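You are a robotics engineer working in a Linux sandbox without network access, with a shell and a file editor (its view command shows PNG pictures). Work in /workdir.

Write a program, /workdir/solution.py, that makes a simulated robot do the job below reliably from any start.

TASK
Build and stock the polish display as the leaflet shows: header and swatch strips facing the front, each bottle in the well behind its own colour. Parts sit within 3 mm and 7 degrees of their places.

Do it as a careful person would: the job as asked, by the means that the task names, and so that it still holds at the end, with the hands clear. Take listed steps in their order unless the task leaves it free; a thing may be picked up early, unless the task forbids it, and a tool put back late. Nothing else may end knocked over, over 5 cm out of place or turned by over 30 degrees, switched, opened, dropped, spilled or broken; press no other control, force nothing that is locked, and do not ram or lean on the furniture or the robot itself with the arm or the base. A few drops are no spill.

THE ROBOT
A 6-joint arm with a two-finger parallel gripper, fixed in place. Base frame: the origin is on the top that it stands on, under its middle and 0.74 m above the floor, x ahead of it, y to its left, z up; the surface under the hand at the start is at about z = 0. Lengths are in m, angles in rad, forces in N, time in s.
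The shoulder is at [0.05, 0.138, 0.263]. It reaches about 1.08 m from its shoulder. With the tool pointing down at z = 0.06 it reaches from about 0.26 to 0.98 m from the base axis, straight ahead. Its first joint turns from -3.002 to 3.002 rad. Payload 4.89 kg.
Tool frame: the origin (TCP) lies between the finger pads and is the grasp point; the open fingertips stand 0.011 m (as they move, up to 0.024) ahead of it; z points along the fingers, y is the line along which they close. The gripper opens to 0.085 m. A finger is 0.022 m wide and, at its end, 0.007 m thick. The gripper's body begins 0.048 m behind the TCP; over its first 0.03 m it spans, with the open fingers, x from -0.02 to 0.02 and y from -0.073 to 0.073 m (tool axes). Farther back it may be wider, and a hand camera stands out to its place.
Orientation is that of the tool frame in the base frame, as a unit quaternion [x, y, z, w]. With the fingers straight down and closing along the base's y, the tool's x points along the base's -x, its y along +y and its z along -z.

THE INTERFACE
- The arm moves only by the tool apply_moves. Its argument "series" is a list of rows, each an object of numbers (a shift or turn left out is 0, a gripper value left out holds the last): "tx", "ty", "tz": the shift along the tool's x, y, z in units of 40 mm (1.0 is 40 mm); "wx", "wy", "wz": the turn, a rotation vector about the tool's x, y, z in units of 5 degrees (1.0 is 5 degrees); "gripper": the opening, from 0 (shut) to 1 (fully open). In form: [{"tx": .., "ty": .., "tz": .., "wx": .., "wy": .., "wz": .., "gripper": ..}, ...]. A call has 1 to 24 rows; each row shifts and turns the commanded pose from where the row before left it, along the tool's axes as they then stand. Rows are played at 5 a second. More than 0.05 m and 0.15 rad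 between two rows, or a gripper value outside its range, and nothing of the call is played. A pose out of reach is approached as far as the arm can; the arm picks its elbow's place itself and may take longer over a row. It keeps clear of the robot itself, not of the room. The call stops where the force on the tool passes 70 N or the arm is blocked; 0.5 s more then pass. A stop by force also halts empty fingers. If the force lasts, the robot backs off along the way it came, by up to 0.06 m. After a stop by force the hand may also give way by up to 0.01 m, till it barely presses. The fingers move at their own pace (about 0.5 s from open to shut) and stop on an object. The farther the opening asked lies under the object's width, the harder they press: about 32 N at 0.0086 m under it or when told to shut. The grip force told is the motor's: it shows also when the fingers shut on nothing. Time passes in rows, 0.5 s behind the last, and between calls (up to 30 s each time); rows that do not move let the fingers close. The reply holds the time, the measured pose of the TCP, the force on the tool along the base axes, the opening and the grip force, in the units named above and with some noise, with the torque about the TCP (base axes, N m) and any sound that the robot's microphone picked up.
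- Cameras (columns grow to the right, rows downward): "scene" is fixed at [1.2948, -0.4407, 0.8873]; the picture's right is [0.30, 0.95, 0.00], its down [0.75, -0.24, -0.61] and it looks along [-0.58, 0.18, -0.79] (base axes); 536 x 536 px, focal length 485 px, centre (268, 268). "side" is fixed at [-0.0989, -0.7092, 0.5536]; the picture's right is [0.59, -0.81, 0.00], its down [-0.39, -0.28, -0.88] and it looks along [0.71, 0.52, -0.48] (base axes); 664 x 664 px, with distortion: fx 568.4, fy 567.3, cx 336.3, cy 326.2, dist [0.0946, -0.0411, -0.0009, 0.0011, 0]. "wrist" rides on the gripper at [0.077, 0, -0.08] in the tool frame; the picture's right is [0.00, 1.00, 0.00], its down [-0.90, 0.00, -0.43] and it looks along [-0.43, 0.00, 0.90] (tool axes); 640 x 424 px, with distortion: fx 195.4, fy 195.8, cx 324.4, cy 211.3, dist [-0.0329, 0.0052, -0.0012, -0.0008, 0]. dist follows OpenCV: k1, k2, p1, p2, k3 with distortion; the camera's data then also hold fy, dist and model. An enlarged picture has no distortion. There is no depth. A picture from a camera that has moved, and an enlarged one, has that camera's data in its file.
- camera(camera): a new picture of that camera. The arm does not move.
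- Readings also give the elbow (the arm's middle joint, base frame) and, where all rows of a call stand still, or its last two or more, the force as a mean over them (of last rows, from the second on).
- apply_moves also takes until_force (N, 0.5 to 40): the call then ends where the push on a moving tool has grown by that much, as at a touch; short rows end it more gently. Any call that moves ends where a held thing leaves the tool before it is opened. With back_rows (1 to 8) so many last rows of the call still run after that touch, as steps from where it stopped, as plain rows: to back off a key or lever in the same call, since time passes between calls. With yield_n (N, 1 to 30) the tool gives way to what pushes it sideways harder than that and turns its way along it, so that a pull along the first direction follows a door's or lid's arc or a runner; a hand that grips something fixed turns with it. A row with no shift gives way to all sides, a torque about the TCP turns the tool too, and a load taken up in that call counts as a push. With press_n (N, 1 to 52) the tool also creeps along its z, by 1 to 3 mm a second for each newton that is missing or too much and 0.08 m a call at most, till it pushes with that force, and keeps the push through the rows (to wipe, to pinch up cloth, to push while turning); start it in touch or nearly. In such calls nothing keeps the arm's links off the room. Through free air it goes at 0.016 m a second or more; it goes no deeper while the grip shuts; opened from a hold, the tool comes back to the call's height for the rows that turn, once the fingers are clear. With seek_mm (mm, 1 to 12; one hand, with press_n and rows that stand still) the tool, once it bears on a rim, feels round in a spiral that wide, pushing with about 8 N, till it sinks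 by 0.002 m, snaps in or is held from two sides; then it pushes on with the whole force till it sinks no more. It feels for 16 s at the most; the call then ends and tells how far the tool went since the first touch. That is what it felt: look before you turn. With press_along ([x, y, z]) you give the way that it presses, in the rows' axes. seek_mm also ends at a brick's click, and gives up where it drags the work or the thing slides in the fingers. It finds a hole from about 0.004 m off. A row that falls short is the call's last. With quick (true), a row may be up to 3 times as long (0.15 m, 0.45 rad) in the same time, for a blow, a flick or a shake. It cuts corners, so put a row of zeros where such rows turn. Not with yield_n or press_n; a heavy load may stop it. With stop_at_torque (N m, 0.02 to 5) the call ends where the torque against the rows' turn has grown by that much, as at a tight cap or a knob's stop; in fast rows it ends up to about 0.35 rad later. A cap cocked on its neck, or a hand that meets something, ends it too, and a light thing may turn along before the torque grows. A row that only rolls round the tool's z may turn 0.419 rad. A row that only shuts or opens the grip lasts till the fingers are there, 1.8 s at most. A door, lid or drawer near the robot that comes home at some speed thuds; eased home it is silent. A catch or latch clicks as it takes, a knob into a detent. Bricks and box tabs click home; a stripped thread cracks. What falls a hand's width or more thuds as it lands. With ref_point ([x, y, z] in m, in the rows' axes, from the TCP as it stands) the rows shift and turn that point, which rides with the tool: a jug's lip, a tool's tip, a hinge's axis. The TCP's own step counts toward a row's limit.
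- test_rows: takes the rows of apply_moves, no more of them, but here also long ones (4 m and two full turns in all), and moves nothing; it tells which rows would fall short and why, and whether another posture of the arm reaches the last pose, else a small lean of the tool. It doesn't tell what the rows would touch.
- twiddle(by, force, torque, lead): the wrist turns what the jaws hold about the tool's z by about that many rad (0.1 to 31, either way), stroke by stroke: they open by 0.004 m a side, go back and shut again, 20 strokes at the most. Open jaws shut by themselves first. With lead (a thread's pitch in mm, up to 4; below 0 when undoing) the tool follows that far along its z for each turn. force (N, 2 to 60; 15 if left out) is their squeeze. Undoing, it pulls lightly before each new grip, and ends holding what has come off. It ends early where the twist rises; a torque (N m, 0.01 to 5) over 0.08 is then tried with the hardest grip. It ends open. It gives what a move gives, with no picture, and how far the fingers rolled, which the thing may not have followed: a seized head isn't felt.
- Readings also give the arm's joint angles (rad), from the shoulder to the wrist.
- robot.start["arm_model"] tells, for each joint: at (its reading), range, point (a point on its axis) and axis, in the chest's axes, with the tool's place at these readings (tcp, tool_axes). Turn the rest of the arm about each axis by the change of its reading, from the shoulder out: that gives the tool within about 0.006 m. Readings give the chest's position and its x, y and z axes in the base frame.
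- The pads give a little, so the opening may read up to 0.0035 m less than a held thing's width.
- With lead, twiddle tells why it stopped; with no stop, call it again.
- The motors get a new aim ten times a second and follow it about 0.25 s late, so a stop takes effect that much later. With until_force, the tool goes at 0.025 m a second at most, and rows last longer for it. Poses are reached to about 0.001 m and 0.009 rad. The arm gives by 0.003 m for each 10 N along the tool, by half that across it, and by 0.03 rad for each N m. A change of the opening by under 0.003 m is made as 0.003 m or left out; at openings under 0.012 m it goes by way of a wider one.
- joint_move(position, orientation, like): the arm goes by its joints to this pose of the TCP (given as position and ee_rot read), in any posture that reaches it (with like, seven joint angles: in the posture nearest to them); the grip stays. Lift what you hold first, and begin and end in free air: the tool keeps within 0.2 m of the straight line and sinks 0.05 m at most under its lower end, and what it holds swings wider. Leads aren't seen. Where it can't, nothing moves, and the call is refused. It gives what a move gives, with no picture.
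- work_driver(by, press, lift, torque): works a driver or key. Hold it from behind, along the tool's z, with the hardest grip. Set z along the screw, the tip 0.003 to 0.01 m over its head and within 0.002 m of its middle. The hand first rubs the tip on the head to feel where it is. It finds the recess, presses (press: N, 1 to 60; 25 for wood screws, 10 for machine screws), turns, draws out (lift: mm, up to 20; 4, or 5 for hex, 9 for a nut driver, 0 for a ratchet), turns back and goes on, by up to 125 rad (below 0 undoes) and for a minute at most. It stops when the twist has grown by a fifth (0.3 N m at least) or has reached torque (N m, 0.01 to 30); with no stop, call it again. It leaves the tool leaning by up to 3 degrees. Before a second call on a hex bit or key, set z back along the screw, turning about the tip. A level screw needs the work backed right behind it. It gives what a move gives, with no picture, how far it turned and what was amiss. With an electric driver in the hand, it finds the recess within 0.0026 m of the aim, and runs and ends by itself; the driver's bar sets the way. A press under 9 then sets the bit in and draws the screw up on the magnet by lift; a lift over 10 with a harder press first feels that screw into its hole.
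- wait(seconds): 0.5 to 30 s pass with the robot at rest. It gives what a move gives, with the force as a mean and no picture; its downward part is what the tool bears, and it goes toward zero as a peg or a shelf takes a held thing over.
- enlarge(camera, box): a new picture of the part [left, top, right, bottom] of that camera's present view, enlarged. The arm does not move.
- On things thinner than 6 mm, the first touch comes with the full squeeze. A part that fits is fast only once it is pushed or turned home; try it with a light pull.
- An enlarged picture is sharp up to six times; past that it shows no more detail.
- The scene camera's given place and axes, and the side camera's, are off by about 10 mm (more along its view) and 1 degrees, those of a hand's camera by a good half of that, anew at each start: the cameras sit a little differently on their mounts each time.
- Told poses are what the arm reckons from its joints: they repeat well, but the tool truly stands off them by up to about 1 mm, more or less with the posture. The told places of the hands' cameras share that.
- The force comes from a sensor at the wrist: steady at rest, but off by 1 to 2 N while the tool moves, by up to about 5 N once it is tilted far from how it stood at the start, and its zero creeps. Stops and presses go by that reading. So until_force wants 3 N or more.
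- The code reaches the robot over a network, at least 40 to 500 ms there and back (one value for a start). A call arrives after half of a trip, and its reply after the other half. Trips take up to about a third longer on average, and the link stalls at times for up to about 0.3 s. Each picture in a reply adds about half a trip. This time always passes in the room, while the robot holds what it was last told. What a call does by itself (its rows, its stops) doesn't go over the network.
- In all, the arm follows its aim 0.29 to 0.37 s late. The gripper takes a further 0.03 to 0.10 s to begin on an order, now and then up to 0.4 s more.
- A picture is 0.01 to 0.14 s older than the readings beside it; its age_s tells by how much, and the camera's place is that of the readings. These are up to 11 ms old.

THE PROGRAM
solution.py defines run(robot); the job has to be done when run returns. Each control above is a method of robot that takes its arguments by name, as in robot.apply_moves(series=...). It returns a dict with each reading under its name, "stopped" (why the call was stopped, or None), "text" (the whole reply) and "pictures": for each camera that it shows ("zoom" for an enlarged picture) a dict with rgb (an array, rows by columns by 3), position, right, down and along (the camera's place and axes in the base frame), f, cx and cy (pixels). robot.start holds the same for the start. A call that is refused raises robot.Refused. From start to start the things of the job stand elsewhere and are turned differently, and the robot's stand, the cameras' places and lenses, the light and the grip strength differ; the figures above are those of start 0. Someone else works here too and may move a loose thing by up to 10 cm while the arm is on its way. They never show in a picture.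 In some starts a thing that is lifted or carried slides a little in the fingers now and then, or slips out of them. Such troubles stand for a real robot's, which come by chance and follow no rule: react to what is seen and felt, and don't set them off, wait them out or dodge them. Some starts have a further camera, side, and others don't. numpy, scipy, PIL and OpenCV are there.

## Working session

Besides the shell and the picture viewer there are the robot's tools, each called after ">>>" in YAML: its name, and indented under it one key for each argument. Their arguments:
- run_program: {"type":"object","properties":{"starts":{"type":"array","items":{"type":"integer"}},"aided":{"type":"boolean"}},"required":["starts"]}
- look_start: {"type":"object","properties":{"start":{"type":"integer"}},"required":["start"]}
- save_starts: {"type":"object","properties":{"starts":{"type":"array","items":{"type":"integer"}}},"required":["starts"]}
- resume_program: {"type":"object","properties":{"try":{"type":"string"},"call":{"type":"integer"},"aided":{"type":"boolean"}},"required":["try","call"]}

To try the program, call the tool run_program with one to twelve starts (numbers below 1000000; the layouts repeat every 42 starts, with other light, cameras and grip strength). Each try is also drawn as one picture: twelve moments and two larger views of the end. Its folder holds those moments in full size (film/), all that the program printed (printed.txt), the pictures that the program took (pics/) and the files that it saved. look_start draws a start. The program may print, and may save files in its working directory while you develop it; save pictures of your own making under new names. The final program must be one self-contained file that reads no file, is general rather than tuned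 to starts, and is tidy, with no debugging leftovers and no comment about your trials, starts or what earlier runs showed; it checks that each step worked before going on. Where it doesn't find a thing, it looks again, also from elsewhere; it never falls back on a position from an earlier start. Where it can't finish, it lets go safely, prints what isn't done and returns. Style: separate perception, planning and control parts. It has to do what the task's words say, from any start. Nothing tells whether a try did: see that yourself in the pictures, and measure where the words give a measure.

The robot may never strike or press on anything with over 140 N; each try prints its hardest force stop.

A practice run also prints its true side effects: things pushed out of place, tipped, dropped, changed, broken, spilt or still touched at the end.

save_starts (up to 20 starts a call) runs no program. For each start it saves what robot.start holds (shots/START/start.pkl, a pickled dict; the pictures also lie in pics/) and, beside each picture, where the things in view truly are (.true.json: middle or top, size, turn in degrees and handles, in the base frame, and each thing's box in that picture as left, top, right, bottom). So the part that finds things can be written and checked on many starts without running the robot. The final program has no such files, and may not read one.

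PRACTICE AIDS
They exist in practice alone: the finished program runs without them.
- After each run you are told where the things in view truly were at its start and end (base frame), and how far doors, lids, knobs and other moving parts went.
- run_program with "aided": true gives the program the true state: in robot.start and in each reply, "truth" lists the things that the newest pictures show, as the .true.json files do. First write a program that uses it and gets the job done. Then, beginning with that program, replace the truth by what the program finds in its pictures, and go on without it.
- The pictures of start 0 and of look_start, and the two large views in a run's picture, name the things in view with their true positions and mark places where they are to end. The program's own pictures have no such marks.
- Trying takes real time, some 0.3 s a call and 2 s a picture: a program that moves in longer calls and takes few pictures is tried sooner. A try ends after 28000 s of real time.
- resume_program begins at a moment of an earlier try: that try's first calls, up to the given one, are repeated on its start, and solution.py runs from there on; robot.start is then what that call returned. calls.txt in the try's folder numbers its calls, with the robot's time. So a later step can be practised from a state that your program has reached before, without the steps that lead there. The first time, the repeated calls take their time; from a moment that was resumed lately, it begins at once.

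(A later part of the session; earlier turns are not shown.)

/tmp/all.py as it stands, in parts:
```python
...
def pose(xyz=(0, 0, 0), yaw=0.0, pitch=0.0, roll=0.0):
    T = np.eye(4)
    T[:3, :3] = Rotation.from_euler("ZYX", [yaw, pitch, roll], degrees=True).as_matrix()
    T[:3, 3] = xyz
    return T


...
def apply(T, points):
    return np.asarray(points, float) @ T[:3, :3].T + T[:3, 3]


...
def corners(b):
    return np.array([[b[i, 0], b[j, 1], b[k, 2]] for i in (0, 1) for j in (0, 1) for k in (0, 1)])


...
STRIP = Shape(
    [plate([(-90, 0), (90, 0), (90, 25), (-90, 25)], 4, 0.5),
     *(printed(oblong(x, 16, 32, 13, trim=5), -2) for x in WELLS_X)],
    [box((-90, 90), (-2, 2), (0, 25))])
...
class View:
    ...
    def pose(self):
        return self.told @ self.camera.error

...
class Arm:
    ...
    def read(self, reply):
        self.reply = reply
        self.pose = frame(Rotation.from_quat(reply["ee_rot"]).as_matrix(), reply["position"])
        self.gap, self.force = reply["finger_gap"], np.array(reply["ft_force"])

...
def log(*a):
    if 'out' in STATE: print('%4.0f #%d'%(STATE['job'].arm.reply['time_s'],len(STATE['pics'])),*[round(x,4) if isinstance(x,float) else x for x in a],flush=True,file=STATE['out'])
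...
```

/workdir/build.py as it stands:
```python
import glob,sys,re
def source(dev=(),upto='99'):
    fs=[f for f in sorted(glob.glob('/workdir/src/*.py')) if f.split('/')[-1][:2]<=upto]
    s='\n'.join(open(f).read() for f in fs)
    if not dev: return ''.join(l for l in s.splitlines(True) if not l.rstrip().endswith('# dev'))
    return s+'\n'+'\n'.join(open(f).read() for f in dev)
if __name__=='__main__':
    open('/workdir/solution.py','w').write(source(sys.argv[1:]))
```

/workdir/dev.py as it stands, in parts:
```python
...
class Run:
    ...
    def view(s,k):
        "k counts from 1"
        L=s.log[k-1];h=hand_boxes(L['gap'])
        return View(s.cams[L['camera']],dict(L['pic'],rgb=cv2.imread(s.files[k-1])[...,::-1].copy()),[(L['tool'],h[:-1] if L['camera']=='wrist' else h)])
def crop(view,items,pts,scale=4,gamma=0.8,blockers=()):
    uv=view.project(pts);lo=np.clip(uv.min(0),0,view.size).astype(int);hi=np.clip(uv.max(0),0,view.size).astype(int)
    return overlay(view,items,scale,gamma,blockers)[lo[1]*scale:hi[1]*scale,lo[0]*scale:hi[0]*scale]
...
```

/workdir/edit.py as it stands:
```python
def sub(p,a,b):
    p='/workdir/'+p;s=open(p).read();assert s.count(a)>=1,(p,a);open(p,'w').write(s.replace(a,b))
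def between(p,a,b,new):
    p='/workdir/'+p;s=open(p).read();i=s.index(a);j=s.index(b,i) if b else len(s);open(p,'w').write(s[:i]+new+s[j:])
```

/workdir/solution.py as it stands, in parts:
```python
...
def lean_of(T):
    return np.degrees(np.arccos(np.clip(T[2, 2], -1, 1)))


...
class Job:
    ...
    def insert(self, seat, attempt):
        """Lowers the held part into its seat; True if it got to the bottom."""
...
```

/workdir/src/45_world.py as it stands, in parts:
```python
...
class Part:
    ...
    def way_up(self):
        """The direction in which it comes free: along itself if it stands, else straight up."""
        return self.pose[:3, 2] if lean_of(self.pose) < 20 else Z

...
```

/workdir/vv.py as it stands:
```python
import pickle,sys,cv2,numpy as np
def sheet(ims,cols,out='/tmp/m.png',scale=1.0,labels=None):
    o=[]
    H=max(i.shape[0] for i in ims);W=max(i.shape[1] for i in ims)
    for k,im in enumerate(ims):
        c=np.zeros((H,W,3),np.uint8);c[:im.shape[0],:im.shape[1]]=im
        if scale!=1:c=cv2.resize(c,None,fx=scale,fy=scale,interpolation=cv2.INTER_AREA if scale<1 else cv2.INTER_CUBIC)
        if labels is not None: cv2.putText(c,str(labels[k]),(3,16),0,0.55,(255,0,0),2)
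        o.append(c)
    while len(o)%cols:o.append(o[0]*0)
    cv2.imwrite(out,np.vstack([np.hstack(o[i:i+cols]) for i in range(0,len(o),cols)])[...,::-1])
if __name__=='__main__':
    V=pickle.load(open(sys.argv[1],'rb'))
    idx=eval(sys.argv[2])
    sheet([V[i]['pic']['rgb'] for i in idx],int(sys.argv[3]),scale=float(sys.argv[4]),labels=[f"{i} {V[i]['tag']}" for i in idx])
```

```bash
cd /workdir && sed -n 129,140p runs/018_start7/log.txt | cut -c1-200; cat > /tmp/a8.py <<'EOF'
exec(open('/workdir/dev.py').read())
R=Run('018_start7')
T=pose((0.691,-0.3427,0.0026),-0.19,0,19.6)
ims=[]
for k in (100,101,102,103,104,105):
    v=R.view(k);print(k,R.log[k-1]['camera'],v.pose[:3,3])
    c=crop(v,[],apply(T,corners(STRIP.bounds+[[-0.02],[0.02]])),3)
    s=600/max(c.shape[:2]);ims.append(cv2.resize(c,None,fx=s,fy=s))
H=[np.pad(i,((0,600-i.shape[0]),(0,600-i.shape[1]),(0,0))) for i in ims]
cv2.imwrite('/tmp/m.png',np.vstack([np.hstack(H[:3]),np.hstack(H[3:])])[...,::-1])
EOF
python /tmp/a8.py
```

```text
 527 #119   found again (690.8 -346.1 1.7 | -0.2 -0.0 11.4) 0.51 [-1.2  -1.29 -1.56] [-0.94 -1.11 -1.7 ]
 527 #119 pick top strip (690.8 -346.1 1.7 | -0.2 -0.0 11.4) grasp (-4.3 0.0 39.3 | 0.0 -10.0 180.0) 0.0
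 534 #120   confirm (0.2 0.2 -0.1 | -0.0 -0.0 0.3) 0.73
 548 #122   display (-0.1 -0.1 -0.0 | -0.0 -0.0 0.0) 0.49
 548 #124   in hand (-0.1 -0.1 0.6 | -0.0 -0.0 -0.0) 0.71
 548 #124   play tier (-0.4 0.2 -0.2 | 0.2 -0.0 0.1) 0.56
 558 #124   down (-0.1 -0.2 0.4 | 0.1 0.0 -0.3) [-0.1 -1.  12.5] [0.1, 0.25, 0.03] 
 562 #126   display (-0.2 -0.1 0.1 | -0.0 -0.0 0.0) 0.49
 562 #128   seated (-0.2 0.2 0.0 | 0.3 -0.0 0.3) 0.76 [0.08 0.27 0.47]
 572 #130 pick bottle 1 of the bottom row (266.6 -113.3 2.9 | -0.2 0.1 0.1) grasp (4.5 -4.5 74.7 | 135.0 -15.0 180.0) 90.0
 580 #131   confirm (-0.2 -0.5 0.0 | -0.2 0.0 0.0) 0.48
 596 #133   display (0.3 0.1 0.0 | 0.0 -0.0 0.0) 0.49
100 wrist [ 0.71 -0.49  0.4 ]
101 wrist [ 0.66 -0.2   0.4 ]
102 scene [ 1.51 -0.88  1.02]
103 side [-0.07 -0.82  0.47]
104 wrist [ 0.69 -0.53  0.23]
105 wrist [ 0.69 -0.28  0.28]
```

View /tmp/m.png

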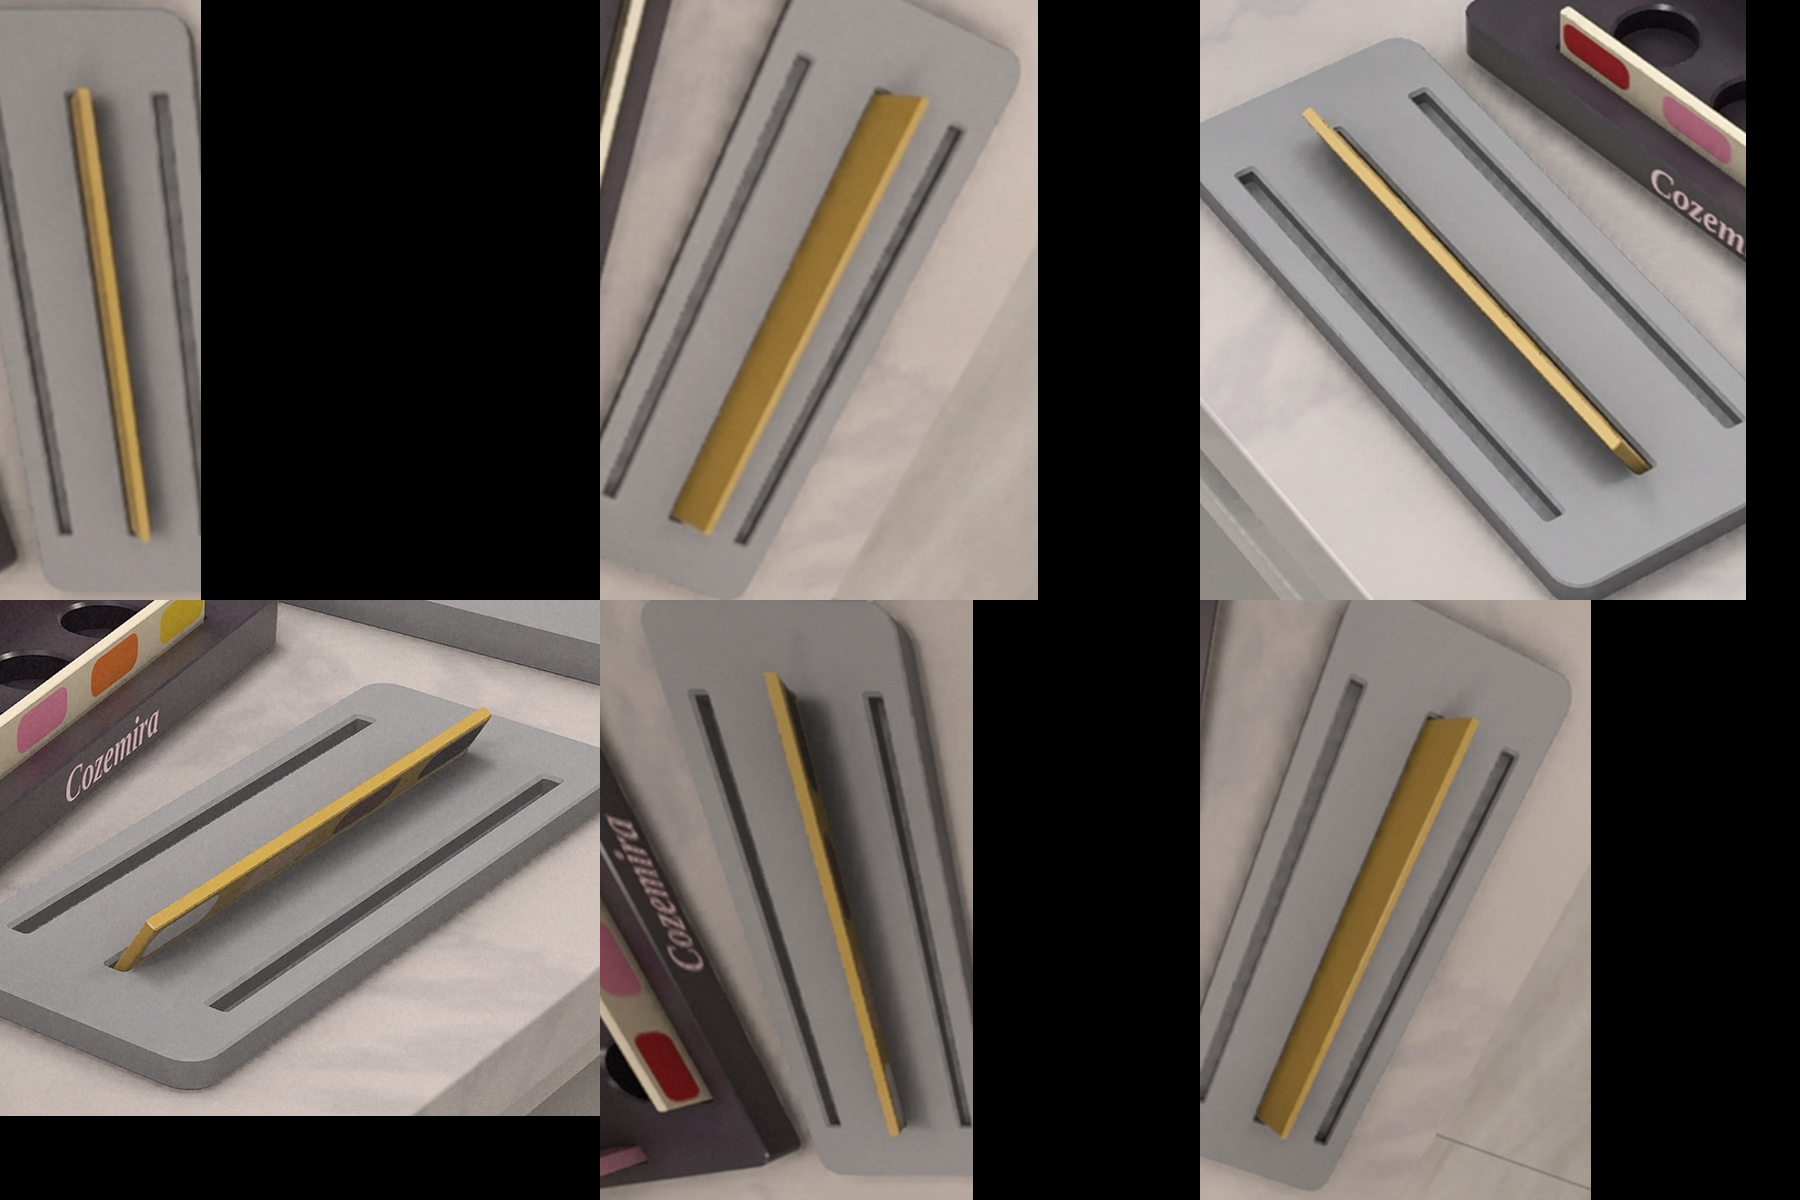

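```bash
cd /workdir && cat > /tmp/e2.py <<'EOF'
import sys;sys.path.insert(0,'/workdir')
from edit import *
sub('src/45_world.py','if lean_of(self.pose) < 20 else Z','if lean_of(self.pose) < 30 else Z')
EOF
python /tmp/e2.py; python build.py hooks.py; python -c "import ast;ast.parse(open('solution.py').read())"; grep -n "def examine" -A8 solution.py
```

```text
1327:    def examine(self, part, facing=None):
1328-        """Studies a sighting with closer looks from its two faces; False if it does not hold up."""
1329-        views = self.eyes.look_fixed(part.extent(0.03))
1330-        for side in (-1, 1):
1331-            if self.stand(apply(pose(part.pose[:3, 3], yaw_of(part.pose)), (0, side * 0.16, 0.25)), part.pose[:3, 3]):
1332-                views += self.eyes.look(part.extent(0.02))
1333-        return self.world.study(part, views, facing)
1334-
1335-    def find_more(self, wanted, zones):
```

>>> run_program:
  starts: [1,4,5,6,7,8,9,13,21,29,30,33]
  aided: true

```text
start 1: the program ran to its end; ended at 997 s after 652 calls; force stops 0; side effects: none; picture: runs/019_start1/film.png
truly, at the start (base frame, m): display base middle [0.573, -0.257, 0.01], turned -1.0 degrees; stepped side middle [0.882, -0.258, 0.061], turned -3.0 degrees; display tier middle [0.941, -0.481, 0.023], turned 12.0 degrees; stepped side middle [0.978, -0.317, 0.061], turned -3.0 degrees; display tier middle [0.924, -0.381, 0.023], turned -3.0 degrees; header panel middle [0.935, -0.209, 0.065], turned -3.0 degrees; red lacquer bottle middle [0.173, -0.24, 0.042], turned 10.0 degrees; pink lacquer bottle middle [0.327, -0.214, 0.042], turned 10.0 degrees; orange lacquer bottle middle [0.287, -0.44, 0.042], turned 10.0 degrees; yellow lacquer bottle middle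 [0.197, -0.382, 0.042], turned 10.0 degrees; cream swatch strip middle [0.573, -0.41, 0.017], turned 4.0 degrees; purple lacquer bottle middle [0.363, -0.427, 0.042], turned 10.0 degrees; blue lacquer bottle middle [0.274, -0.369, 0.042], turned 10.0 degrees; teal lacquer bottle middle [0.185, -0.311, 0.042], turned 10.0 degrees; green lacquer bottle middle [0.262, -0.298, 0.042], turned 10.0 degrees; silver swatch strip middle [0.578, -0.478, 0.017], turned 4.0 degrees
truly, at the end (base frame, m): display base middle [0.573, -0.257, 0.01], turned -1.0 degrees; stepped side middle [0.462, -0.227, 0.063], turned 89.0 degrees; display tier middle [0.575, -0.211, 0.097], turned -1.0 degrees; stepped side middle [0.686, -0.231, 0.063], turned 89.0 degrees; display tier middle [0.574, -0.268, 0.062], turned -1.0 degrees; header panel middle [0.575, -0.175, 0.149], turned -1.0 degrees; red lacquer bottle middle [0.501, -0.315, 0.048], turned 8.0 degrees; pink lacquer bottle middle [0.548, -0.315, 0.048], turned 159.0 degrees; orange lacquer bottle middle [0.597, -0.317, 0.048], turned -7.0 degrees; yellow lacquer bottle middle [0.645, -0.318, 0.048], turned 9.0 degrees; cream swatch strip middle [0.572, -0.342, 0.025], turned -1.0 degrees; purple lacquer bottle middle [0.501, -0.26, 0.097], turned -6.0 degrees; blue lacquer bottle middle [0.551, -0.26, 0.097], turned 174.0 degrees; teal lacquer bottle middle [0.599, -0.262, 0.097], turned 9.0 degrees; green lacquer bottle middle [0.646, -0.262, 0.097], turned 177.0 degrees; silver swatch strip middle [0.573, -0.287, 0.074], turned -1.0 degrees
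The display is built and stocked.

start 4: the program did not end by itself; ended at 91 s after 52 calls; force stops 0; side effects: none; picture: runs/019_start4/film.png
truly, at the start (base frame, m): display base middle [0.623, -0.196, 0.01], turned -3.0 degrees; stepped side middle [0.915, -0.219, 0.061], turned -3.0 degrees; display tier middle [0.956, -0.424, 0.023], turned -3.0 degrees; stepped side middle [1.012, -0.276, 0.061], turned -3.0 degrees; display tier middle [0.926, -0.331, 0.023], turned -7.0 degrees; header panel middle [0.967, -0.168, 0.065], turned -3.0 degrees; red lacquer bottle middle [0.201, -0.166, 0.042], turned 1.0 degrees; pink lacquer bottle middle [0.368, -0.169, 0.042], turned 59.0 degrees; orange lacquer bottle middle [0.282, -0.381, 0.042], turned 1.0 degrees; yellow lacquer bottle middle [0.203, -0.31, 0.042], turned 1.0 degrees; cream swatch strip middle [0.617, -0.35, 0.017], turned -8.0 degrees; purple lacquer bottle middle [0.36, -0.38, 0.042], turned 1.0 degrees; blue lacquer bottle middle [0.281, -0.309, 0.042], turned 1.0 degrees; teal lacquer bottle middle [0.202, -0.238, 0.042], turned 1.0 degrees; green lacquer bottle middle [0.28, -0.237, 0.042], turned 1.0 degrees; silver swatch strip middle [0.607, -0.417, 0.017], turned -8.0 degrees
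truly, at the end (base frame, m): display base middle [0.623, -0.196, 0.01], turned -3.0 degrees; stepped side middle [0.915, -0.219, 0.061], turned -3.0 degrees; display tier middle [0.956, -0.424, 0.023], turned -3.0 degrees; stepped side middle [1.012, -0.276, 0.061], turned -3.0 degrees; display tier middle [0.926, -0.331, 0.023], turned -7.0 degrees; header panel middle [0.967, -0.168, 0.065], turned -3.0 degrees; red lacquer bottle middle [0.201, -0.166, 0.042], turned 1.0 degrees; pink lacquer bottle middle [0.368, -0.169, 0.042], turned 59.0 degrees; orange lacquer bottle middle [0.282, -0.381, 0.042], turned 1.0 degrees; yellow lacquer bottle middle [0.203, -0.31, 0.042], turned 1.0 degrees; cream swatch strip middle [0.617, -0.35, 0.017], turned -8.0 degrees; purple lacquer bottle middle [0.36, -0.38, 0.042], turned 1.0 degrees; blue lacquer bottle middle [0.281, -0.309, 0.042], turned 1.0 degrees; teal lacquer bottle middle [0.202, -0.238, 0.042], turned 1.0 degrees; green lacquer bottle middle [0.28, -0.237, 0.042], turned 1.0 degrees; silver swatch strip middle [0.607, -0.417, 0.017], turned -8.0 degrees

start 5: the program ran to its end; ended at 1429 s after 751 calls; force stops 0; side effects: none; picture: runs/019_start5/film.png
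truly, at the start (base frame, m): display base middle [0.629, -0.175, 0.01], turned -2.0 degrees; stepped side middle [0.9, -0.158, 0.061], turned -7.0 degrees; display tier middle [0.929, -0.376, 0.023], turned -1.0 degrees; stepped side middle [0.992, -0.224, 0.061], turned -7.0 degrees; display tier middle [0.934, -0.284, 0.023], turned -7.0 degrees; header panel middle [0.956, -0.112, 0.065], turned -7.0 degrees; red lacquer bottle middle [0.248, -0.123, 0.042], turned -8.0 degrees; pink lacquer bottle middle [0.402, -0.143, 0.042], turned -8.0 degrees; orange lacquer bottle middle [0.296, -0.347, 0.042], turned -8.0 degrees; yellow lacquer bottle middle [0.229, -0.265, 0.042], turned -8.0 degrees; cream swatch strip middle [0.64, -0.309, 0.017], turned 0.0 degrees; purple lacquer bottle middle [0.374, -0.358, 0.042], turned -8.0 degrees; blue lacquer bottle middle [0.306, -0.276, 0.042], turned -8.0 degrees; teal lacquer bottle middle [0.238, -0.194, 0.042], turned -8.0 degrees; green lacquer bottle middle [0.315, -0.204, 0.042], turned -8.0 degrees; silver swatch strip middle [0.64, -0.377, 0.017], turned 0.0 degrees
truly, at the end (base frame, m): display base middle [0.629, -0.175, 0.01], turned -2.0 degrees; stepped side middle [0.518, -0.145, 0.063], turned 88.0 degrees; display tier middle [0.631, -0.129, 0.097], turned -1.0 degrees; stepped side middle [0.742, -0.151, 0.063], turned 89.0 degrees; display tier middle [0.63, -0.186, 0.062], turned -2.0 degrees; header panel middle [0.632, -0.092, 0.149], turned -2.0 degrees; red lacquer bottle middle [0.555, -0.233, 0.048], turned -55.0 degrees; pink lacquer bottle middle [0.603, -0.234, 0.048], turned -54.0 degrees; orange lacquer bottle middle [0.652, -0.235, 0.048], turned -24.0 degrees; yellow lacquer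 bottle middle [0.699, -0.237, 0.048], turned -24.0 degrees; cream swatch strip middle [0.627, -0.261, 0.025], turned -2.0 degrees; purple lacquer bottle middle [0.558, -0.176, 0.097], turned -39.0 degrees; blue lacquer bottle middle [0.606, -0.179, 0.097], turned -40.0 degrees; teal lacquer bottle middle [0.654, -0.18, 0.097], turned 155.0 degrees; green lacquer bottle middle [0.702, -0.181, 0.097], turned 137.0 degrees; silver swatch strip middle [0.629, -0.205, 0.074], turned -2.0 degrees
bottom strip: it is not in the fingers
bottle 1 of the top row: it is not in the fingers
bottle 2 of the top row: it is not in the fingers
The display is built and stocked.

start 6: the program ran to its end; ended at 1271 s after 649 calls; force stops 0; side effects: none; picture: runs/019_start6/film.png
truly, at the start (base frame, m): display base middle [0.65, -0.201, 0.01], turned -4.0 degrees; stepped side middle [0.898, -0.213, 0.061], turned 6.0 degrees; display tier middle [0.97, -0.409, 0.023], turned 6.0 degrees; stepped side middle [1.003, -0.254, 0.061], turned 6.0 degrees; display tier middle [0.96, -0.326, 0.023], turned 6.0 degrees; header panel middle [0.942, -0.154, 0.065], turned 6.0 degrees; red lacquer bottle middle [0.211, -0.178, 0.042], turned 3.0 degrees; pink lacquer bottle middle [0.366, -0.169, 0.042], turned 3.0 degrees; orange lacquer bottle middle [0.301, -0.389, 0.042], turned 3.0 degrees; yellow lacquer bottle middle [0.219, -0.322, 0.042], turned 3.0 degrees; cream swatch strip middle [0.589, -0.359, 0.017], turned 1.0 degrees; purple lacquer bottle middle [0.379, -0.385, 0.042], turned 3.0 degrees; blue lacquer bottle middle [0.297, -0.317, 0.042], turned 3.0 degrees; teal lacquer bottle middle [0.215, -0.25, 0.042], turned 3.0 degrees; green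 lacquer bottle middle [0.293, -0.246, 0.042], turned 3.0 degrees; silver swatch strip middle [0.59, -0.427, 0.017], turned 1.0 degrees
truly, at the end (base frame, m): display base middle [0.65, -0.201, 0.01], turned -4.0 degrees; stepped side middle [0.541, -0.164, 0.063], turned 86.0 degrees; display tier middle [0.655, -0.155, 0.097], turned -4.0 degrees; stepped side middle [0.765, -0.181, 0.063], turned 86.0 degrees; display tier middle [0.651, -0.211, 0.062], turned -5.0 degrees; header panel middle [0.658, -0.117, 0.149], turned -5.0 degrees; red lacquer bottle middle [0.575, -0.254, 0.048], turned -17.0 degrees; pink lacquer bottle middle [0.623, -0.258, 0.048], turned -46.0 degrees; orange lacquer bottle middle [0.67, -0.261, 0.048], turned -17.0 degrees; yellow lacquer bottle middle [0.718, -0.265, 0.048], turned -16.0 degrees; cream swatch strip middle [0.644, -0.285, 0.025], turned -4.0 degrees; purple lacquer bottle middle [0.58, -0.198, 0.097], turned -32.0 degrees; blue lacquer bottle middle [0.628, -0.201, 0.097], turned 163.0 degrees; teal lacquer bottle middle [0.676, -0.206, 0.097], turned -16.0 degrees; green lacquer bottle middle [0.723, -0.209, 0.097], turned 149.0 degrees; silver swatch strip middle [0.649, -0.23, 0.074], turned -5.0 degrees
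The display is built and stocked.

start 7: the program did not end by itself; ended at 93 s after 51 calls; force stops 0; side effects: none; picture: runs/019_start7/film.png
truly, at the start (base frame, m): display base middle [0.693, -0.161, 0.01], turned 8.0 degrees; stepped side middle [0.937, -0.17, 0.061], turned 4.0 degrees; display tier middle [1.002, -0.369, 0.023], turned 4.0 degrees; stepped side middle [1.041, -0.216, 0.061], turned 4.0 degrees; display tier middle [0.996, -0.286, 0.023], turned 4.0 degrees; header panel middle [0.983, -0.114, 0.065], turned 4.0 degrees; red lacquer bottle middle [0.266, -0.114, 0.042], turned -9.0 degrees; pink lacquer bottle middle [0.42, -0.139, 0.042], turned -9.0 degrees; orange lacquer bottle middle [0.309, -0.34, 0.042], turned -9.0 degrees; yellow lacquer bottle middle [0.243, -0.256, 0.042], turned -9.0 degrees; cream swatch strip middle [0.69, -0.309, 0.017], turned 0.0 degrees; purple lacquer bottle middle [0.386, -0.352, 0.042], turned -9.0 degrees; blue lacquer bottle middle [0.32, -0.268, 0.042], turned -9.0 degrees; teal lacquer bottle middle [0.255, -0.185, 0.042], turned -9.0 degrees; green lacquer bottle middle [0.332, -0.197, 0.042], turned -9.0 degrees; silver swatch strip middle [0.69, -0.377, 0.017], turned 0.0 degrees
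truly, at the end (base frame, m): display base middle [0.693, -0.161, 0.01], turned 8.0 degrees; stepped side middle [0.937, -0.17, 0.061], turned 4.0 degrees; display tier middle [1.002, -0.369, 0.023], turned 4.0 degrees; stepped side middle [1.041, -0.216, 0.061], turned 4.0 degrees; display tier middle [0.996, -0.286, 0.023], turned 4.0 degrees; header panel middle [0.983, -0.114, 0.065], turned 4.0 degrees; red lacquer bottle middle [0.266, -0.114, 0.042], turned -9.0 degrees; pink lacquer bottle middle [0.42, -0.139, 0.042], turned -9.0 degrees; orange lacquer bottle middle [0.309, -0.34, 0.042], turned -9.0 degrees; yellow lacquer bottle middle [0.243, -0.256, 0.042], turned -9.0 degrees; cream swatch strip middle [0.69, -0.309, 0.017], turned 0.0 degrees; purple lacquer bottle middle [0.386, -0.352, 0.042], turned -9.0 degrees; blue lacquer bottle middle [0.32, -0.268, 0.042], turned -9.0 degrees; teal lacquer bottle middle [0.255, -0.185, 0.042], turned -9.0 degrees; green lacquer bottle middle [0.332, -0.197, 0.042], turned -9.0 degrees; silver swatch strip middle [0.69, -0.377, 0.017], turned 0.0 degrees

start 8: the program ran to its end; ended at 1426 s after 677 calls; force stops 0; side effects: none; picture: runs/019_start8/film.png
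truly, at the start (base frame, m): display base middle [0.57, -0.17, 0.01], turned 2.0 degrees; stepped side middle [0.83, -0.159, 0.061], turned 8.0 degrees; display tier middle [0.908, -0.353, 0.023], turned 8.0 degrees; stepped side middle [0.937, -0.198, 0.061], turned 8.0 degrees; display tier middle [0.897, -0.271, 0.023], turned 8.0 degrees; header panel middle [0.872, -0.1, 0.065], turned 8.0 degrees; red lacquer bottle middle [0.192, -0.118, 0.042], turned -3.0 degrees; pink lacquer bottle middle [0.348, -0.126, 0.042], turned -3.0 degrees; orange lacquer bottle middle [0.259, -0.337, 0.042], turned -3.0 degrees; yellow lacquer bottle middle [0.184, -0.261, 0.042], turned -3.0 degrees; cream swatch strip middle [0.604, -0.305, 0.017], turned -1.0 degrees; purple lacquer bottle middle [0.337, -0.341, 0.042], turned -3.0 degrees; blue lacquer bottle middle [0.262, -0.265, 0.042], turned -3.0 degrees; teal lacquer bottle middle [0.188, -0.19, 0.042], turned -3.0 degrees; green lacquer bottle middle [0.266, -0.194, 0.042], turned -3.0 degrees; silver swatch strip middle [0.603, -0.373, 0.017], turned -1.0 degrees
truly, at the end (base frame, m): display base middle [0.57, -0.17, 0.01], turned 2.0 degrees; stepped side middle [0.458, -0.146, 0.063], turned 92.0 degrees; display tier middle [0.57, -0.125, 0.097], turned 2.0 degrees; stepped side middle [0.682, -0.14, 0.063], turned 92.0 degrees; display tier middle [0.571, -0.18, 0.062], turned 2.0 degrees; header panel middle [0.569, -0.088, 0.149], turned 2.0 degrees; red lacquer bottle middle [0.501, -0.231, 0.048], turned -46.0 degrees; pink lacquer bottle middle [0.548, -0.23, 0.048], turned -45.0 degrees; orange lacquer bottle middle [0.596, -0.228, 0.048], turned -19.0 degrees; yellow lacquer bottle middle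 [0.645, -0.227, 0.048], turned 0.0 degrees; cream swatch strip middle [0.573, -0.255, 0.025], turned 2.0 degrees; purple lacquer bottle middle [0.499, -0.176, 0.097], turned -16.0 degrees; blue lacquer bottle middle [0.547, -0.174, 0.097], turned -17.0 degrees; teal lacquer bottle middle [0.595, -0.173, 0.097], turned -32.0 degrees; green lacquer bottle middle [0.642, -0.171, 0.097], turned 149.0 degrees; silver swatch strip middle [0.571, -0.199, 0.074], turned 2.0 degrees
middle tier: it was moved
The display is built and stocked.

start 9: the program ran to its end; ended at 1782 s after 773 calls; force stops 0; side effects: none; picture: runs/019_start9/film.png
truly, at the start (base frame, m): display base middle [0.567, -0.26, 0.01], turned -173.0 degrees; stepped side middle [0.874, -0.254, 0.061], turned 1.0 degrees; display tier middle [0.927, -0.457, 0.023], turned 1.0 degrees; stepped side middle [0.974, -0.306, 0.061], turned 1.0 degrees; display tier middle [0.925, -0.374, 0.023], turned 1.0 degrees; header panel middle [0.923, -0.201, 0.065], turned 1.0 degrees; red lacquer bottle middle [0.189, -0.226, 0.042], turned -3.0 degrees; pink lacquer bottle middle [0.357, -0.223, 0.042], turned 19.0 degrees; orange lacquer bottle middle [0.254, -0.446, 0.042], turned -3.0 degrees; yellow lacquer bottle middle [0.18, -0.37, 0.042], turned -3.0 degrees; cream swatch strip middle [0.567, -0.411, 0.017], turned 3.0 degrees; purple lacquer bottle middle [0.332, -0.451, 0.042], turned -3.0 degrees; blue lacquer bottle middle [0.258, -0.374, 0.042], turned -3.0 degrees; teal lacquer bottle middle [0.184, -0.298, 0.042], turned -3.0 degrees; green lacquer bottle middle [0.262, -0.302, 0.042], turned -3.0 degrees; silver swatch strip middle [0.57, -0.479, 0.017],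 turned 3.0 degrees
truly, at the end (base frame, m): display base middle [0.567, -0.26, 0.01], turned -173.0 degrees; stepped side middle [0.682, -0.274, 0.063], turned -83.0 degrees; display tier middle [0.573, -0.306, 0.097], turned -173.0 degrees; stepped side middle [0.46, -0.302, 0.063], turned -83.0 degrees; display tier middle [0.566, -0.251, 0.062], turned -173.0 degrees; header panel middle [0.577, -0.343, 0.149], turned -173.0 degrees; red lacquer bottle middle [0.632, -0.192, 0.048], turned -177.0 degrees; pink lacquer bottle middle [0.584, -0.198, 0.048], turned 176.0 degrees; orange lacquer bottle middle [0.537, -0.204, 0.048], turned 169.0 degrees; yellow lacquer bottle middle [0.488, -0.211, 0.048], turned -177.0 degrees; cream swatch strip middle [0.557, -0.175, 0.025], turned -173.0 degrees; purple lacquer bottle middle [0.639, -0.249, 0.097], turned 166.0 degrees; blue lacquer bottle middle [0.591, -0.255, 0.097], turned 167.0 degrees; teal lacquer bottle middle [0.544, -0.26, 0.097], turned -175.0 degrees; green lacquer bottle middle [0.497, -0.266, 0.097], turned 158.0 degrees; silver swatch strip middle [0.564, -0.232, 0.074], turned -173.0 degrees
top tier: it was moved
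top strip: it was moved
bottle 4 of the middle row: it is not in the fingers
The display is built and stocked.

start 13: the program ran to its end; ended at 1384 s after 741 calls; force stops 0; side effects: none; picture: runs/019_start13/film.png
truly, at the start (base frame, m): display base middle [0.639, -0.217, 0.01], turned 6.0 degrees; stepped side middle [0.9, -0.209, 0.061], turned 2.0 degrees; display tier middle [0.956, -0.41, 0.023], turned 2.0 degrees; stepped side middle [1.002, -0.259, 0.061], turned 2.0 degrees; display tier middle [0.923, -0.343, 0.023], turned 2.0 degrees; header panel middle [0.949, -0.155, 0.065], turned 2.0 degrees; red lacquer bottle middle [0.254, -0.163, 0.042], turned 0.0 degrees; pink lacquer bottle middle [0.41, -0.162, 0.042], turned 0.0 degrees; orange lacquer bottle middle [0.334, -0.378, 0.042], turned 0.0 degrees; yellow lacquer bottle middle [0.255, -0.307, 0.042], turned 0.0 degrees; cream swatch strip middle [0.64, -0.359, 0.017], turned 0.0 degrees; purple lacquer bottle middle [0.412, -0.378, 0.042], turned 0.0 degrees; blue lacquer bottle middle [0.333, -0.306, 0.042], turned 0.0 degrees; teal lacquer bottle middle [0.255, -0.235, 0.042], turned 0.0 degrees; green lacquer bottle middle [0.333, -0.234, 0.042], turned 0.0 degrees; silver swatch strip middle [0.64, -0.427, 0.017], turned 0.0 degrees
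truly, at the end (base frame, m): display base middle [0.639, -0.217, 0.01], turned 6.0 degrees; stepped side middle [0.525, -0.201, 0.063], turned 96.0 degrees; display tier middle [0.634, -0.172, 0.097], turned 6.0 degrees; stepped side middle [0.747, -0.177, 0.063], turned 96.0 degrees; display tier middle [0.641, -0.227, 0.062], turned 6.0 degrees; header panel middle [0.631, -0.135, 0.149], turned 6.0 degrees; red lacquer bottle middle [0.574, -0.283, 0.048], turned -24.0 degrees; pink lacquer bottle middle [0.622, -0.278, 0.048], turned -38.0 degrees; orange lacquer bottle middle [0.67, -0.272, 0.048], turned -9.0 degrees; yellow lacquer bottle middle [0.718, -0.267, 0.048], turned -8.0 degrees; cream swatch strip middle [0.648, -0.301, 0.025], turned 6.0 degrees; purple lacquer bottle middle [0.569, -0.228, 0.097], turned -25.0 degrees; blue lacquer bottle middle [0.616, -0.223, 0.097], turned 157.0 degrees; teal lacquer bottle middle [0.663, -0.217, 0.097], turned 171.0 degrees; green lacquer bottle middle [0.712, -0.213, 0.097], turned -23.0 degrees; silver swatch strip middle [0.643, -0.246, 0.074], turned 6.0 degrees
header: it does not sit right
header: it was moved
Stopped: strict
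Not done: header

start 21: the program did not end by itself; ended at 106 s after 52 calls; force stops 0; side effects: none; picture: runs/019_start21/film.png
truly, at the start (base frame, m): display base middle [0.616, -0.195, 0.01], turned 5.0 degrees; stepped side middle [0.908, -0.2, 0.061], turned 0.0 degrees; display tier middle [0.914, -0.428, 0.023], turned -175.0 degrees; stepped side middle [1.008, -0.253, 0.061], turned 0.0 degrees; display tier middle [0.958, -0.32, 0.023], turned 0.0 degrees; header panel middle [0.958, -0.147, 0.065], turned 0.0 degrees; red lacquer bottle middle [0.219, -0.169, 0.042], turned 1.0 degrees; pink lacquer bottle middle [0.36, -0.164, 0.042], turned 91.0 degrees; orange lacquer bottle middle [0.302, -0.383, 0.042], turned 1.0 degrees; yellow lacquer bottle middle [0.222, -0.313, 0.042], turned 1.0 degrees; cream swatch strip middle [0.653, -0.356, 0.017], turned -1.0 degrees; purple lacquer bottle middle [0.38, -0.381, 0.042], turned 1.0 degrees; blue lacquer bottle middle [0.3, -0.311, 0.042], turned 1.0 degrees; teal lacquer bottle middle [0.221, -0.241, 0.042], turned 1.0 degrees; green lacquer bottle middle [0.299, -0.239, 0.042], turned 1.0 degrees; silver swatch strip middle [0.652, -0.424, 0.017], turned -1.0 degrees
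truly, at the end (base frame, m): display base middle [0.616, -0.195, 0.01], turned 5.0 degrees; stepped side middle [0.908, -0.2, 0.061], turned 0.0 degrees; display tier middle [0.914, -0.428, 0.023], turned -175.0 degrees; stepped side middle [1.008, -0.253, 0.061], turned 0.0 degrees; display tier middle [0.958, -0.32, 0.023], turned 0.0 degrees; header panel middle [0.958, -0.147, 0.065], turned 0.0 degrees; red lacquer bottle middle [0.219, -0.169, 0.042], turned 1.0 degrees; pink lacquer bottle middle [0.36, -0.164, 0.042], turned 91.0 degrees; orange lacquer bottle middle [0.302, -0.383, 0.042], turned 1.0 degrees; yellow lacquer bottle middle [0.222, -0.313, 0.042], turned 1.0 degrees; cream swatch strip middle [0.653, -0.356, 0.017], turned -1.0 degrees; purple lacquer bottle middle [0.38, -0.381, 0.042], turned 1.0 degrees; blue lacquer bottle middle [0.3, -0.311, 0.042], turned 1.0 degrees; teal lacquer bottle middle [0.221, -0.241, 0.042], turned 1.0 degrees; green lacquer bottle middle [0.299, -0.239, 0.042], turned 1.0 degrees; silver swatch strip middle [0.652, -0.424, 0.017], turned -1.0 degrees

start 29: the program ran to its end; ended at 430 s after 190 calls; force stops 0; side effects: none; picture: runs/019_start29/film.png
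truly, at the start (base frame, m): display base middle [0.636, -0.198, 0.01], turned -175.0 degrees; stepped side middle [0.921, -0.206, 0.061], turned -5.0 degrees; display tier middle [0.983, -0.426, 0.023], turned 174.0 degrees; stepped side middle [1.015, -0.268, 0.061], turned -5.0 degrees; display tier middle [0.98, -0.323, 0.023], turned 175.0 degrees; header panel middle [0.975, -0.158, 0.065], turned -5.0 degrees; red lacquer bottle middle [0.234, -0.182, 0.042], turned 0.0 degrees; pink lacquer bottle middle [0.39, -0.182, 0.042], turned 0.0 degrees; orange lacquer bottle middle [0.311, -0.398, 0.042], turned 0.0 degrees; yellow lacquer bottle middle [0.233, -0.326, 0.042], turned 0.0 degrees; cream swatch strip middle [0.633, -0.353, 0.017], turned 1.0 degrees; purple lacquer bottle middle [0.389, -0.398, 0.042], turned 0.0 degrees; blue lacquer bottle middle [0.311, -0.326, 0.042], turned 0.0 degrees; teal lacquer bottle middle [0.234, -0.254, 0.042], turned 0.0 degrees; green lacquer bottle middle [0.312, -0.254, 0.042], turned 0.0 degrees; silver swatch strip middle [0.635, -0.421, 0.017], turned 1.0 degrees
truly, at the end (base frame, m): display base middle [0.636, -0.198, 0.01], turned -175.0 degrees; stepped side middle [0.751, -0.216, 0.063], turned -85.0 degrees; display tier middle [0.983, -0.426, 0.023], turned 174.0 degrees; stepped side middle [0.527, -0.236, 0.063], turned -85.0 degrees; display tier middle [0.98, -0.323, 0.023], turned 175.0 degrees; header panel middle [0.975, -0.158, 0.065], turned -5.0 degrees; red lacquer bottle middle [0.234, -0.182, 0.042], turned 0.0 degrees; pink lacquer bottle middle [0.39, -0.182, 0.042], turned 0.0 degrees; orange lacquer bottle middle [0.311, -0.398, 0.042], turned 0.0 degrees; yellow lacquer bottle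 middle [0.233, -0.326, 0.042], turned 0.0 degrees; cream swatch strip middle [0.633, -0.353, 0.017], turned 1.0 degrees; purple lacquer bottle middle [0.389, -0.398, 0.042], turned 0.0 degrees; blue lacquer bottle middle [0.311, -0.326, 0.042], turned 0.0 degrees; teal lacquer bottle middle [0.234, -0.254, 0.042], turned 0.0 degrees; green lacquer bottle middle [0.312, -0.254, 0.042], turned 0.0 degrees; silver swatch strip middle [0.635, -0.421, 0.017], turned 1.0 degrees
right side: it is not in the fingers
Stopped: strict
Not done: right side

start 30: the program ran to its end; ended at 1199 s after 655 calls; force stops 0; side effects: none; picture: runs/019_start30/film.png
truly, at the start (base frame, m): display base middle [0.62, -0.146, 0.01], turned -3.0 degrees; stepped side middle [0.861, -0.163, 0.061], turned -3.0 degrees; display tier middle [0.9, -0.368, 0.023], turned -3.0 degrees; stepped side middle [0.958, -0.221, 0.061], turned -3.0 degrees; display tier middle [0.956, -0.291, 0.023], turned -176.0 degrees; header panel middle [0.913, -0.113, 0.065], turned -3.0 degrees; red lacquer bottle middle [0.179, -0.137, 0.042], turned 1.0 degrees; pink lacquer bottle middle [0.335, -0.133, 0.042], turned 1.0 degrees; orange lacquer bottle middle [0.262, -0.351, 0.042], turned 1.0 degrees; yellow lacquer bottle middle [0.182, -0.281, 0.042], turned 1.0 degrees; cream swatch strip middle [0.569, -0.286, 0.017], turned -1.0 degrees; purple lacquer bottle middle [0.34, -0.349, 0.042], turned 1.0 degrees; blue lacquer bottle middle [0.26, -0.279, 0.042], turned 1.0 degrees; teal lacquer bottle middle [0.18, -0.209, 0.042], turned 1.0 degrees; green lacquer bottle middle [0.258, -0.207, 0.042], turned 1.0 degrees; silver swatch strip middle [0.567, -0.354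, 0.017], turned -1.0 degrees
truly, at the end (base frame, m): display base middle [0.62, -0.146, 0.01], turned -3.0 degrees; stepped side middle [0.509, -0.113, 0.063], turned 87.0 degrees; display tier middle [0.62, -0.156, 0.062], turned -2.0 degrees; stepped side middle [0.733, -0.123, 0.063], turned 87.0 degrees; display tier middle [0.622, -0.1, 0.097], turned -2.0 degrees; header panel middle [0.625, -0.06, 0.149], turned -2.0 degrees; red lacquer bottle middle [0.546, -0.201, 0.048], turned -30.0 degrees; pink lacquer bottle middle [0.593, -0.204, 0.048], turned -46.0 degrees; orange lacquer bottle middle [0.642, -0.207, 0.048], turned -17.0 degrees; yellow lacquer bottle middle [0.69, -0.209, 0.048], turned -1.0 degrees; cream swatch strip middle [0.616, -0.231, 0.025], turned -2.0 degrees; purple lacquer bottle middle [0.55, -0.146, 0.097], turned -17.0 degrees; blue lacquer bottle middle [0.597, -0.148, 0.097], turned -16.0 degrees; teal lacquer bottle middle [0.645, -0.15, 0.097], turned 149.0 degrees; green lacquer bottle middle [0.692, -0.152, 0.097], turned 150.0 degrees; silver swatch strip middle [0.62, -0.176, 0.074], turned -2.0 degrees
The display is built and stocked.

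start 33: the program ran to its end; ended at 1354 s after 719 calls; force stops 0; side effects: none; picture: runs/019_start33/film.png
truly, at the start (base frame, m): display base middle [0.691, -0.271, 0.01], turned -180.0 degrees; stepped side middle [0.929, -0.268, 0.061], turned -2.0 degrees; display tier middle [0.97, -0.473, 0.023], turned -2.0 degrees; stepped side middle [1.026, -0.325, 0.061], turned -2.0 degrees; display tier middle [0.974, -0.39, 0.023], turned -2.0 degrees; header panel middle [0.981, -0.217, 0.065], turned -2.0 degrees; red lacquer bottle middle [0.224, -0.225, 0.042], turned 2.0 degrees; pink lacquer bottle middle [0.391, -0.228, 0.042], turned 162.0 degrees; orange lacquer bottle middle [0.308, -0.439, 0.042], turned 2.0 degrees; yellow lacquer bottle middle [0.228, -0.369, 0.042], turned 2.0 degrees; cream swatch strip middle [0.64, -0.408, 0.017], turned 1.0 degrees; purple lacquer bottle middle [0.386, -0.437, 0.042], turned 2.0 degrees; blue lacquer bottle middle [0.306, -0.367, 0.042], turned 2.0 degrees; teal lacquer bottle middle [0.226, -0.297, 0.042], turned 2.0 degrees; green lacquer bottle middle [0.304, -0.295, 0.042], turned 2.0 degrees; silver swatch strip middle [0.642, -0.476, 0.017], turned 1.0 degrees
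truly, at the end (base frame, m): display base middle [0.691, -0.271, 0.01], turned -180.0 degrees; stepped side middle [0.803, -0.298, 0.063], turned -90.0 degrees; display tier middle [0.691, -0.316, 0.097], turned -180.0 degrees; stepped side middle [0.579, -0.299, 0.063], turned -90.0 degrees; display tier middle [0.691, -0.26, 0.062], turned -180.0 degrees; header panel middle [0.692, -0.353, 0.149], turned -180.0 degrees; red lacquer bottle middle [0.763, -0.211, 0.048], turned 162.0 degrees; pink lacquer bottle middle [0.715, -0.211, 0.048], turned -46.0 degrees; orange lacquer bottle middle [0.667, -0.211, 0.048], turned 168.0 degrees; yellow lacquer bottle middle [0.619, -0.211, 0.048], turned -178.0 degrees; cream swatch strip middle [0.69, -0.185, 0.025], turned -180.0 degrees; purple lacquer bottle middle [0.763, -0.267, 0.097], turned 159.0 degrees; blue lacquer bottle middle [0.716, -0.267, 0.097], turned 167.0 degrees; teal lacquer bottle middle [0.668, -0.267, 0.097], turned 167.0 degrees; green lacquer bottle middle [0.62, -0.268, 0.097], turned -18.0 degrees; silver swatch strip middle [0.692, -0.241, 0.074], turned -180.0 degrees
top tier: it was moved
bottle 1 of the middle row: it is not in the fingers
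The display is built and stocked.
```

```bash
cd /workdir; for s in 4 7 21; do echo "== $s"; ls runs/019_start$s runs/019_start$s/pics | head -20 | tr '\n' ' '; cat runs/019_start$s/printed.txt; tail -3 runs/019_start$s/calls.txt | cut -c1-200; cat runs/019_start$s/log.txt; done; free -m; cat /sys/fs/cgroup/memory.max /sys/fs/cgroup/memory.events /sys/fs/cgroup/memory.peak 2>/dev/null; dmesg 2>/dev/null | tail -5
```

```text
== 4
runs/019_start4: calls.txt film film.png log.txt pics printed.txt solution.py  runs/019_start4/pics: 000_scene.json 000_scene.png 000_side.json 000_side.png 000_wrist.json 000_wrist.png 003_zoom.json 003_zoom.png 009_zoom.json 009_zoom.png 50 90.4 s enlarge
51 90.7 s enlarge
52 91.1 s enlarge
== 7
runs/019_start7: calls.txt film film.png log.txt pics printed.txt solution.py  runs/019_start7/pics: 000_scene.json 000_scene.png 000_side.json 000_side.png 000_wrist.json 000_wrist.png 003_zoom.json 003_zoom.png 010_zoom.json 010_zoom.png 49 91.6 s enlarge
50 92.0 s enlarge
51 92.5 s enlarge
== 21
runs/019_start21: calls.txt film film.png log.txt pics printed.txt solution.py  runs/019_start21/pics: 000_scene.json 000_scene.png 000_side.json 000_side.png 000_wrist.json 000_wrist.png 003_zoom.json 003_zoom.png 010_zoom.json 010_zoom.png 50 104.1 s enlarge
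51 104.8 s enlarge
52 105.4 s enlarge
               total        used        free      shared  buff/cache   available
Mem:            3984         288        3765          13         109        3696
Swap:              0           0           0
```

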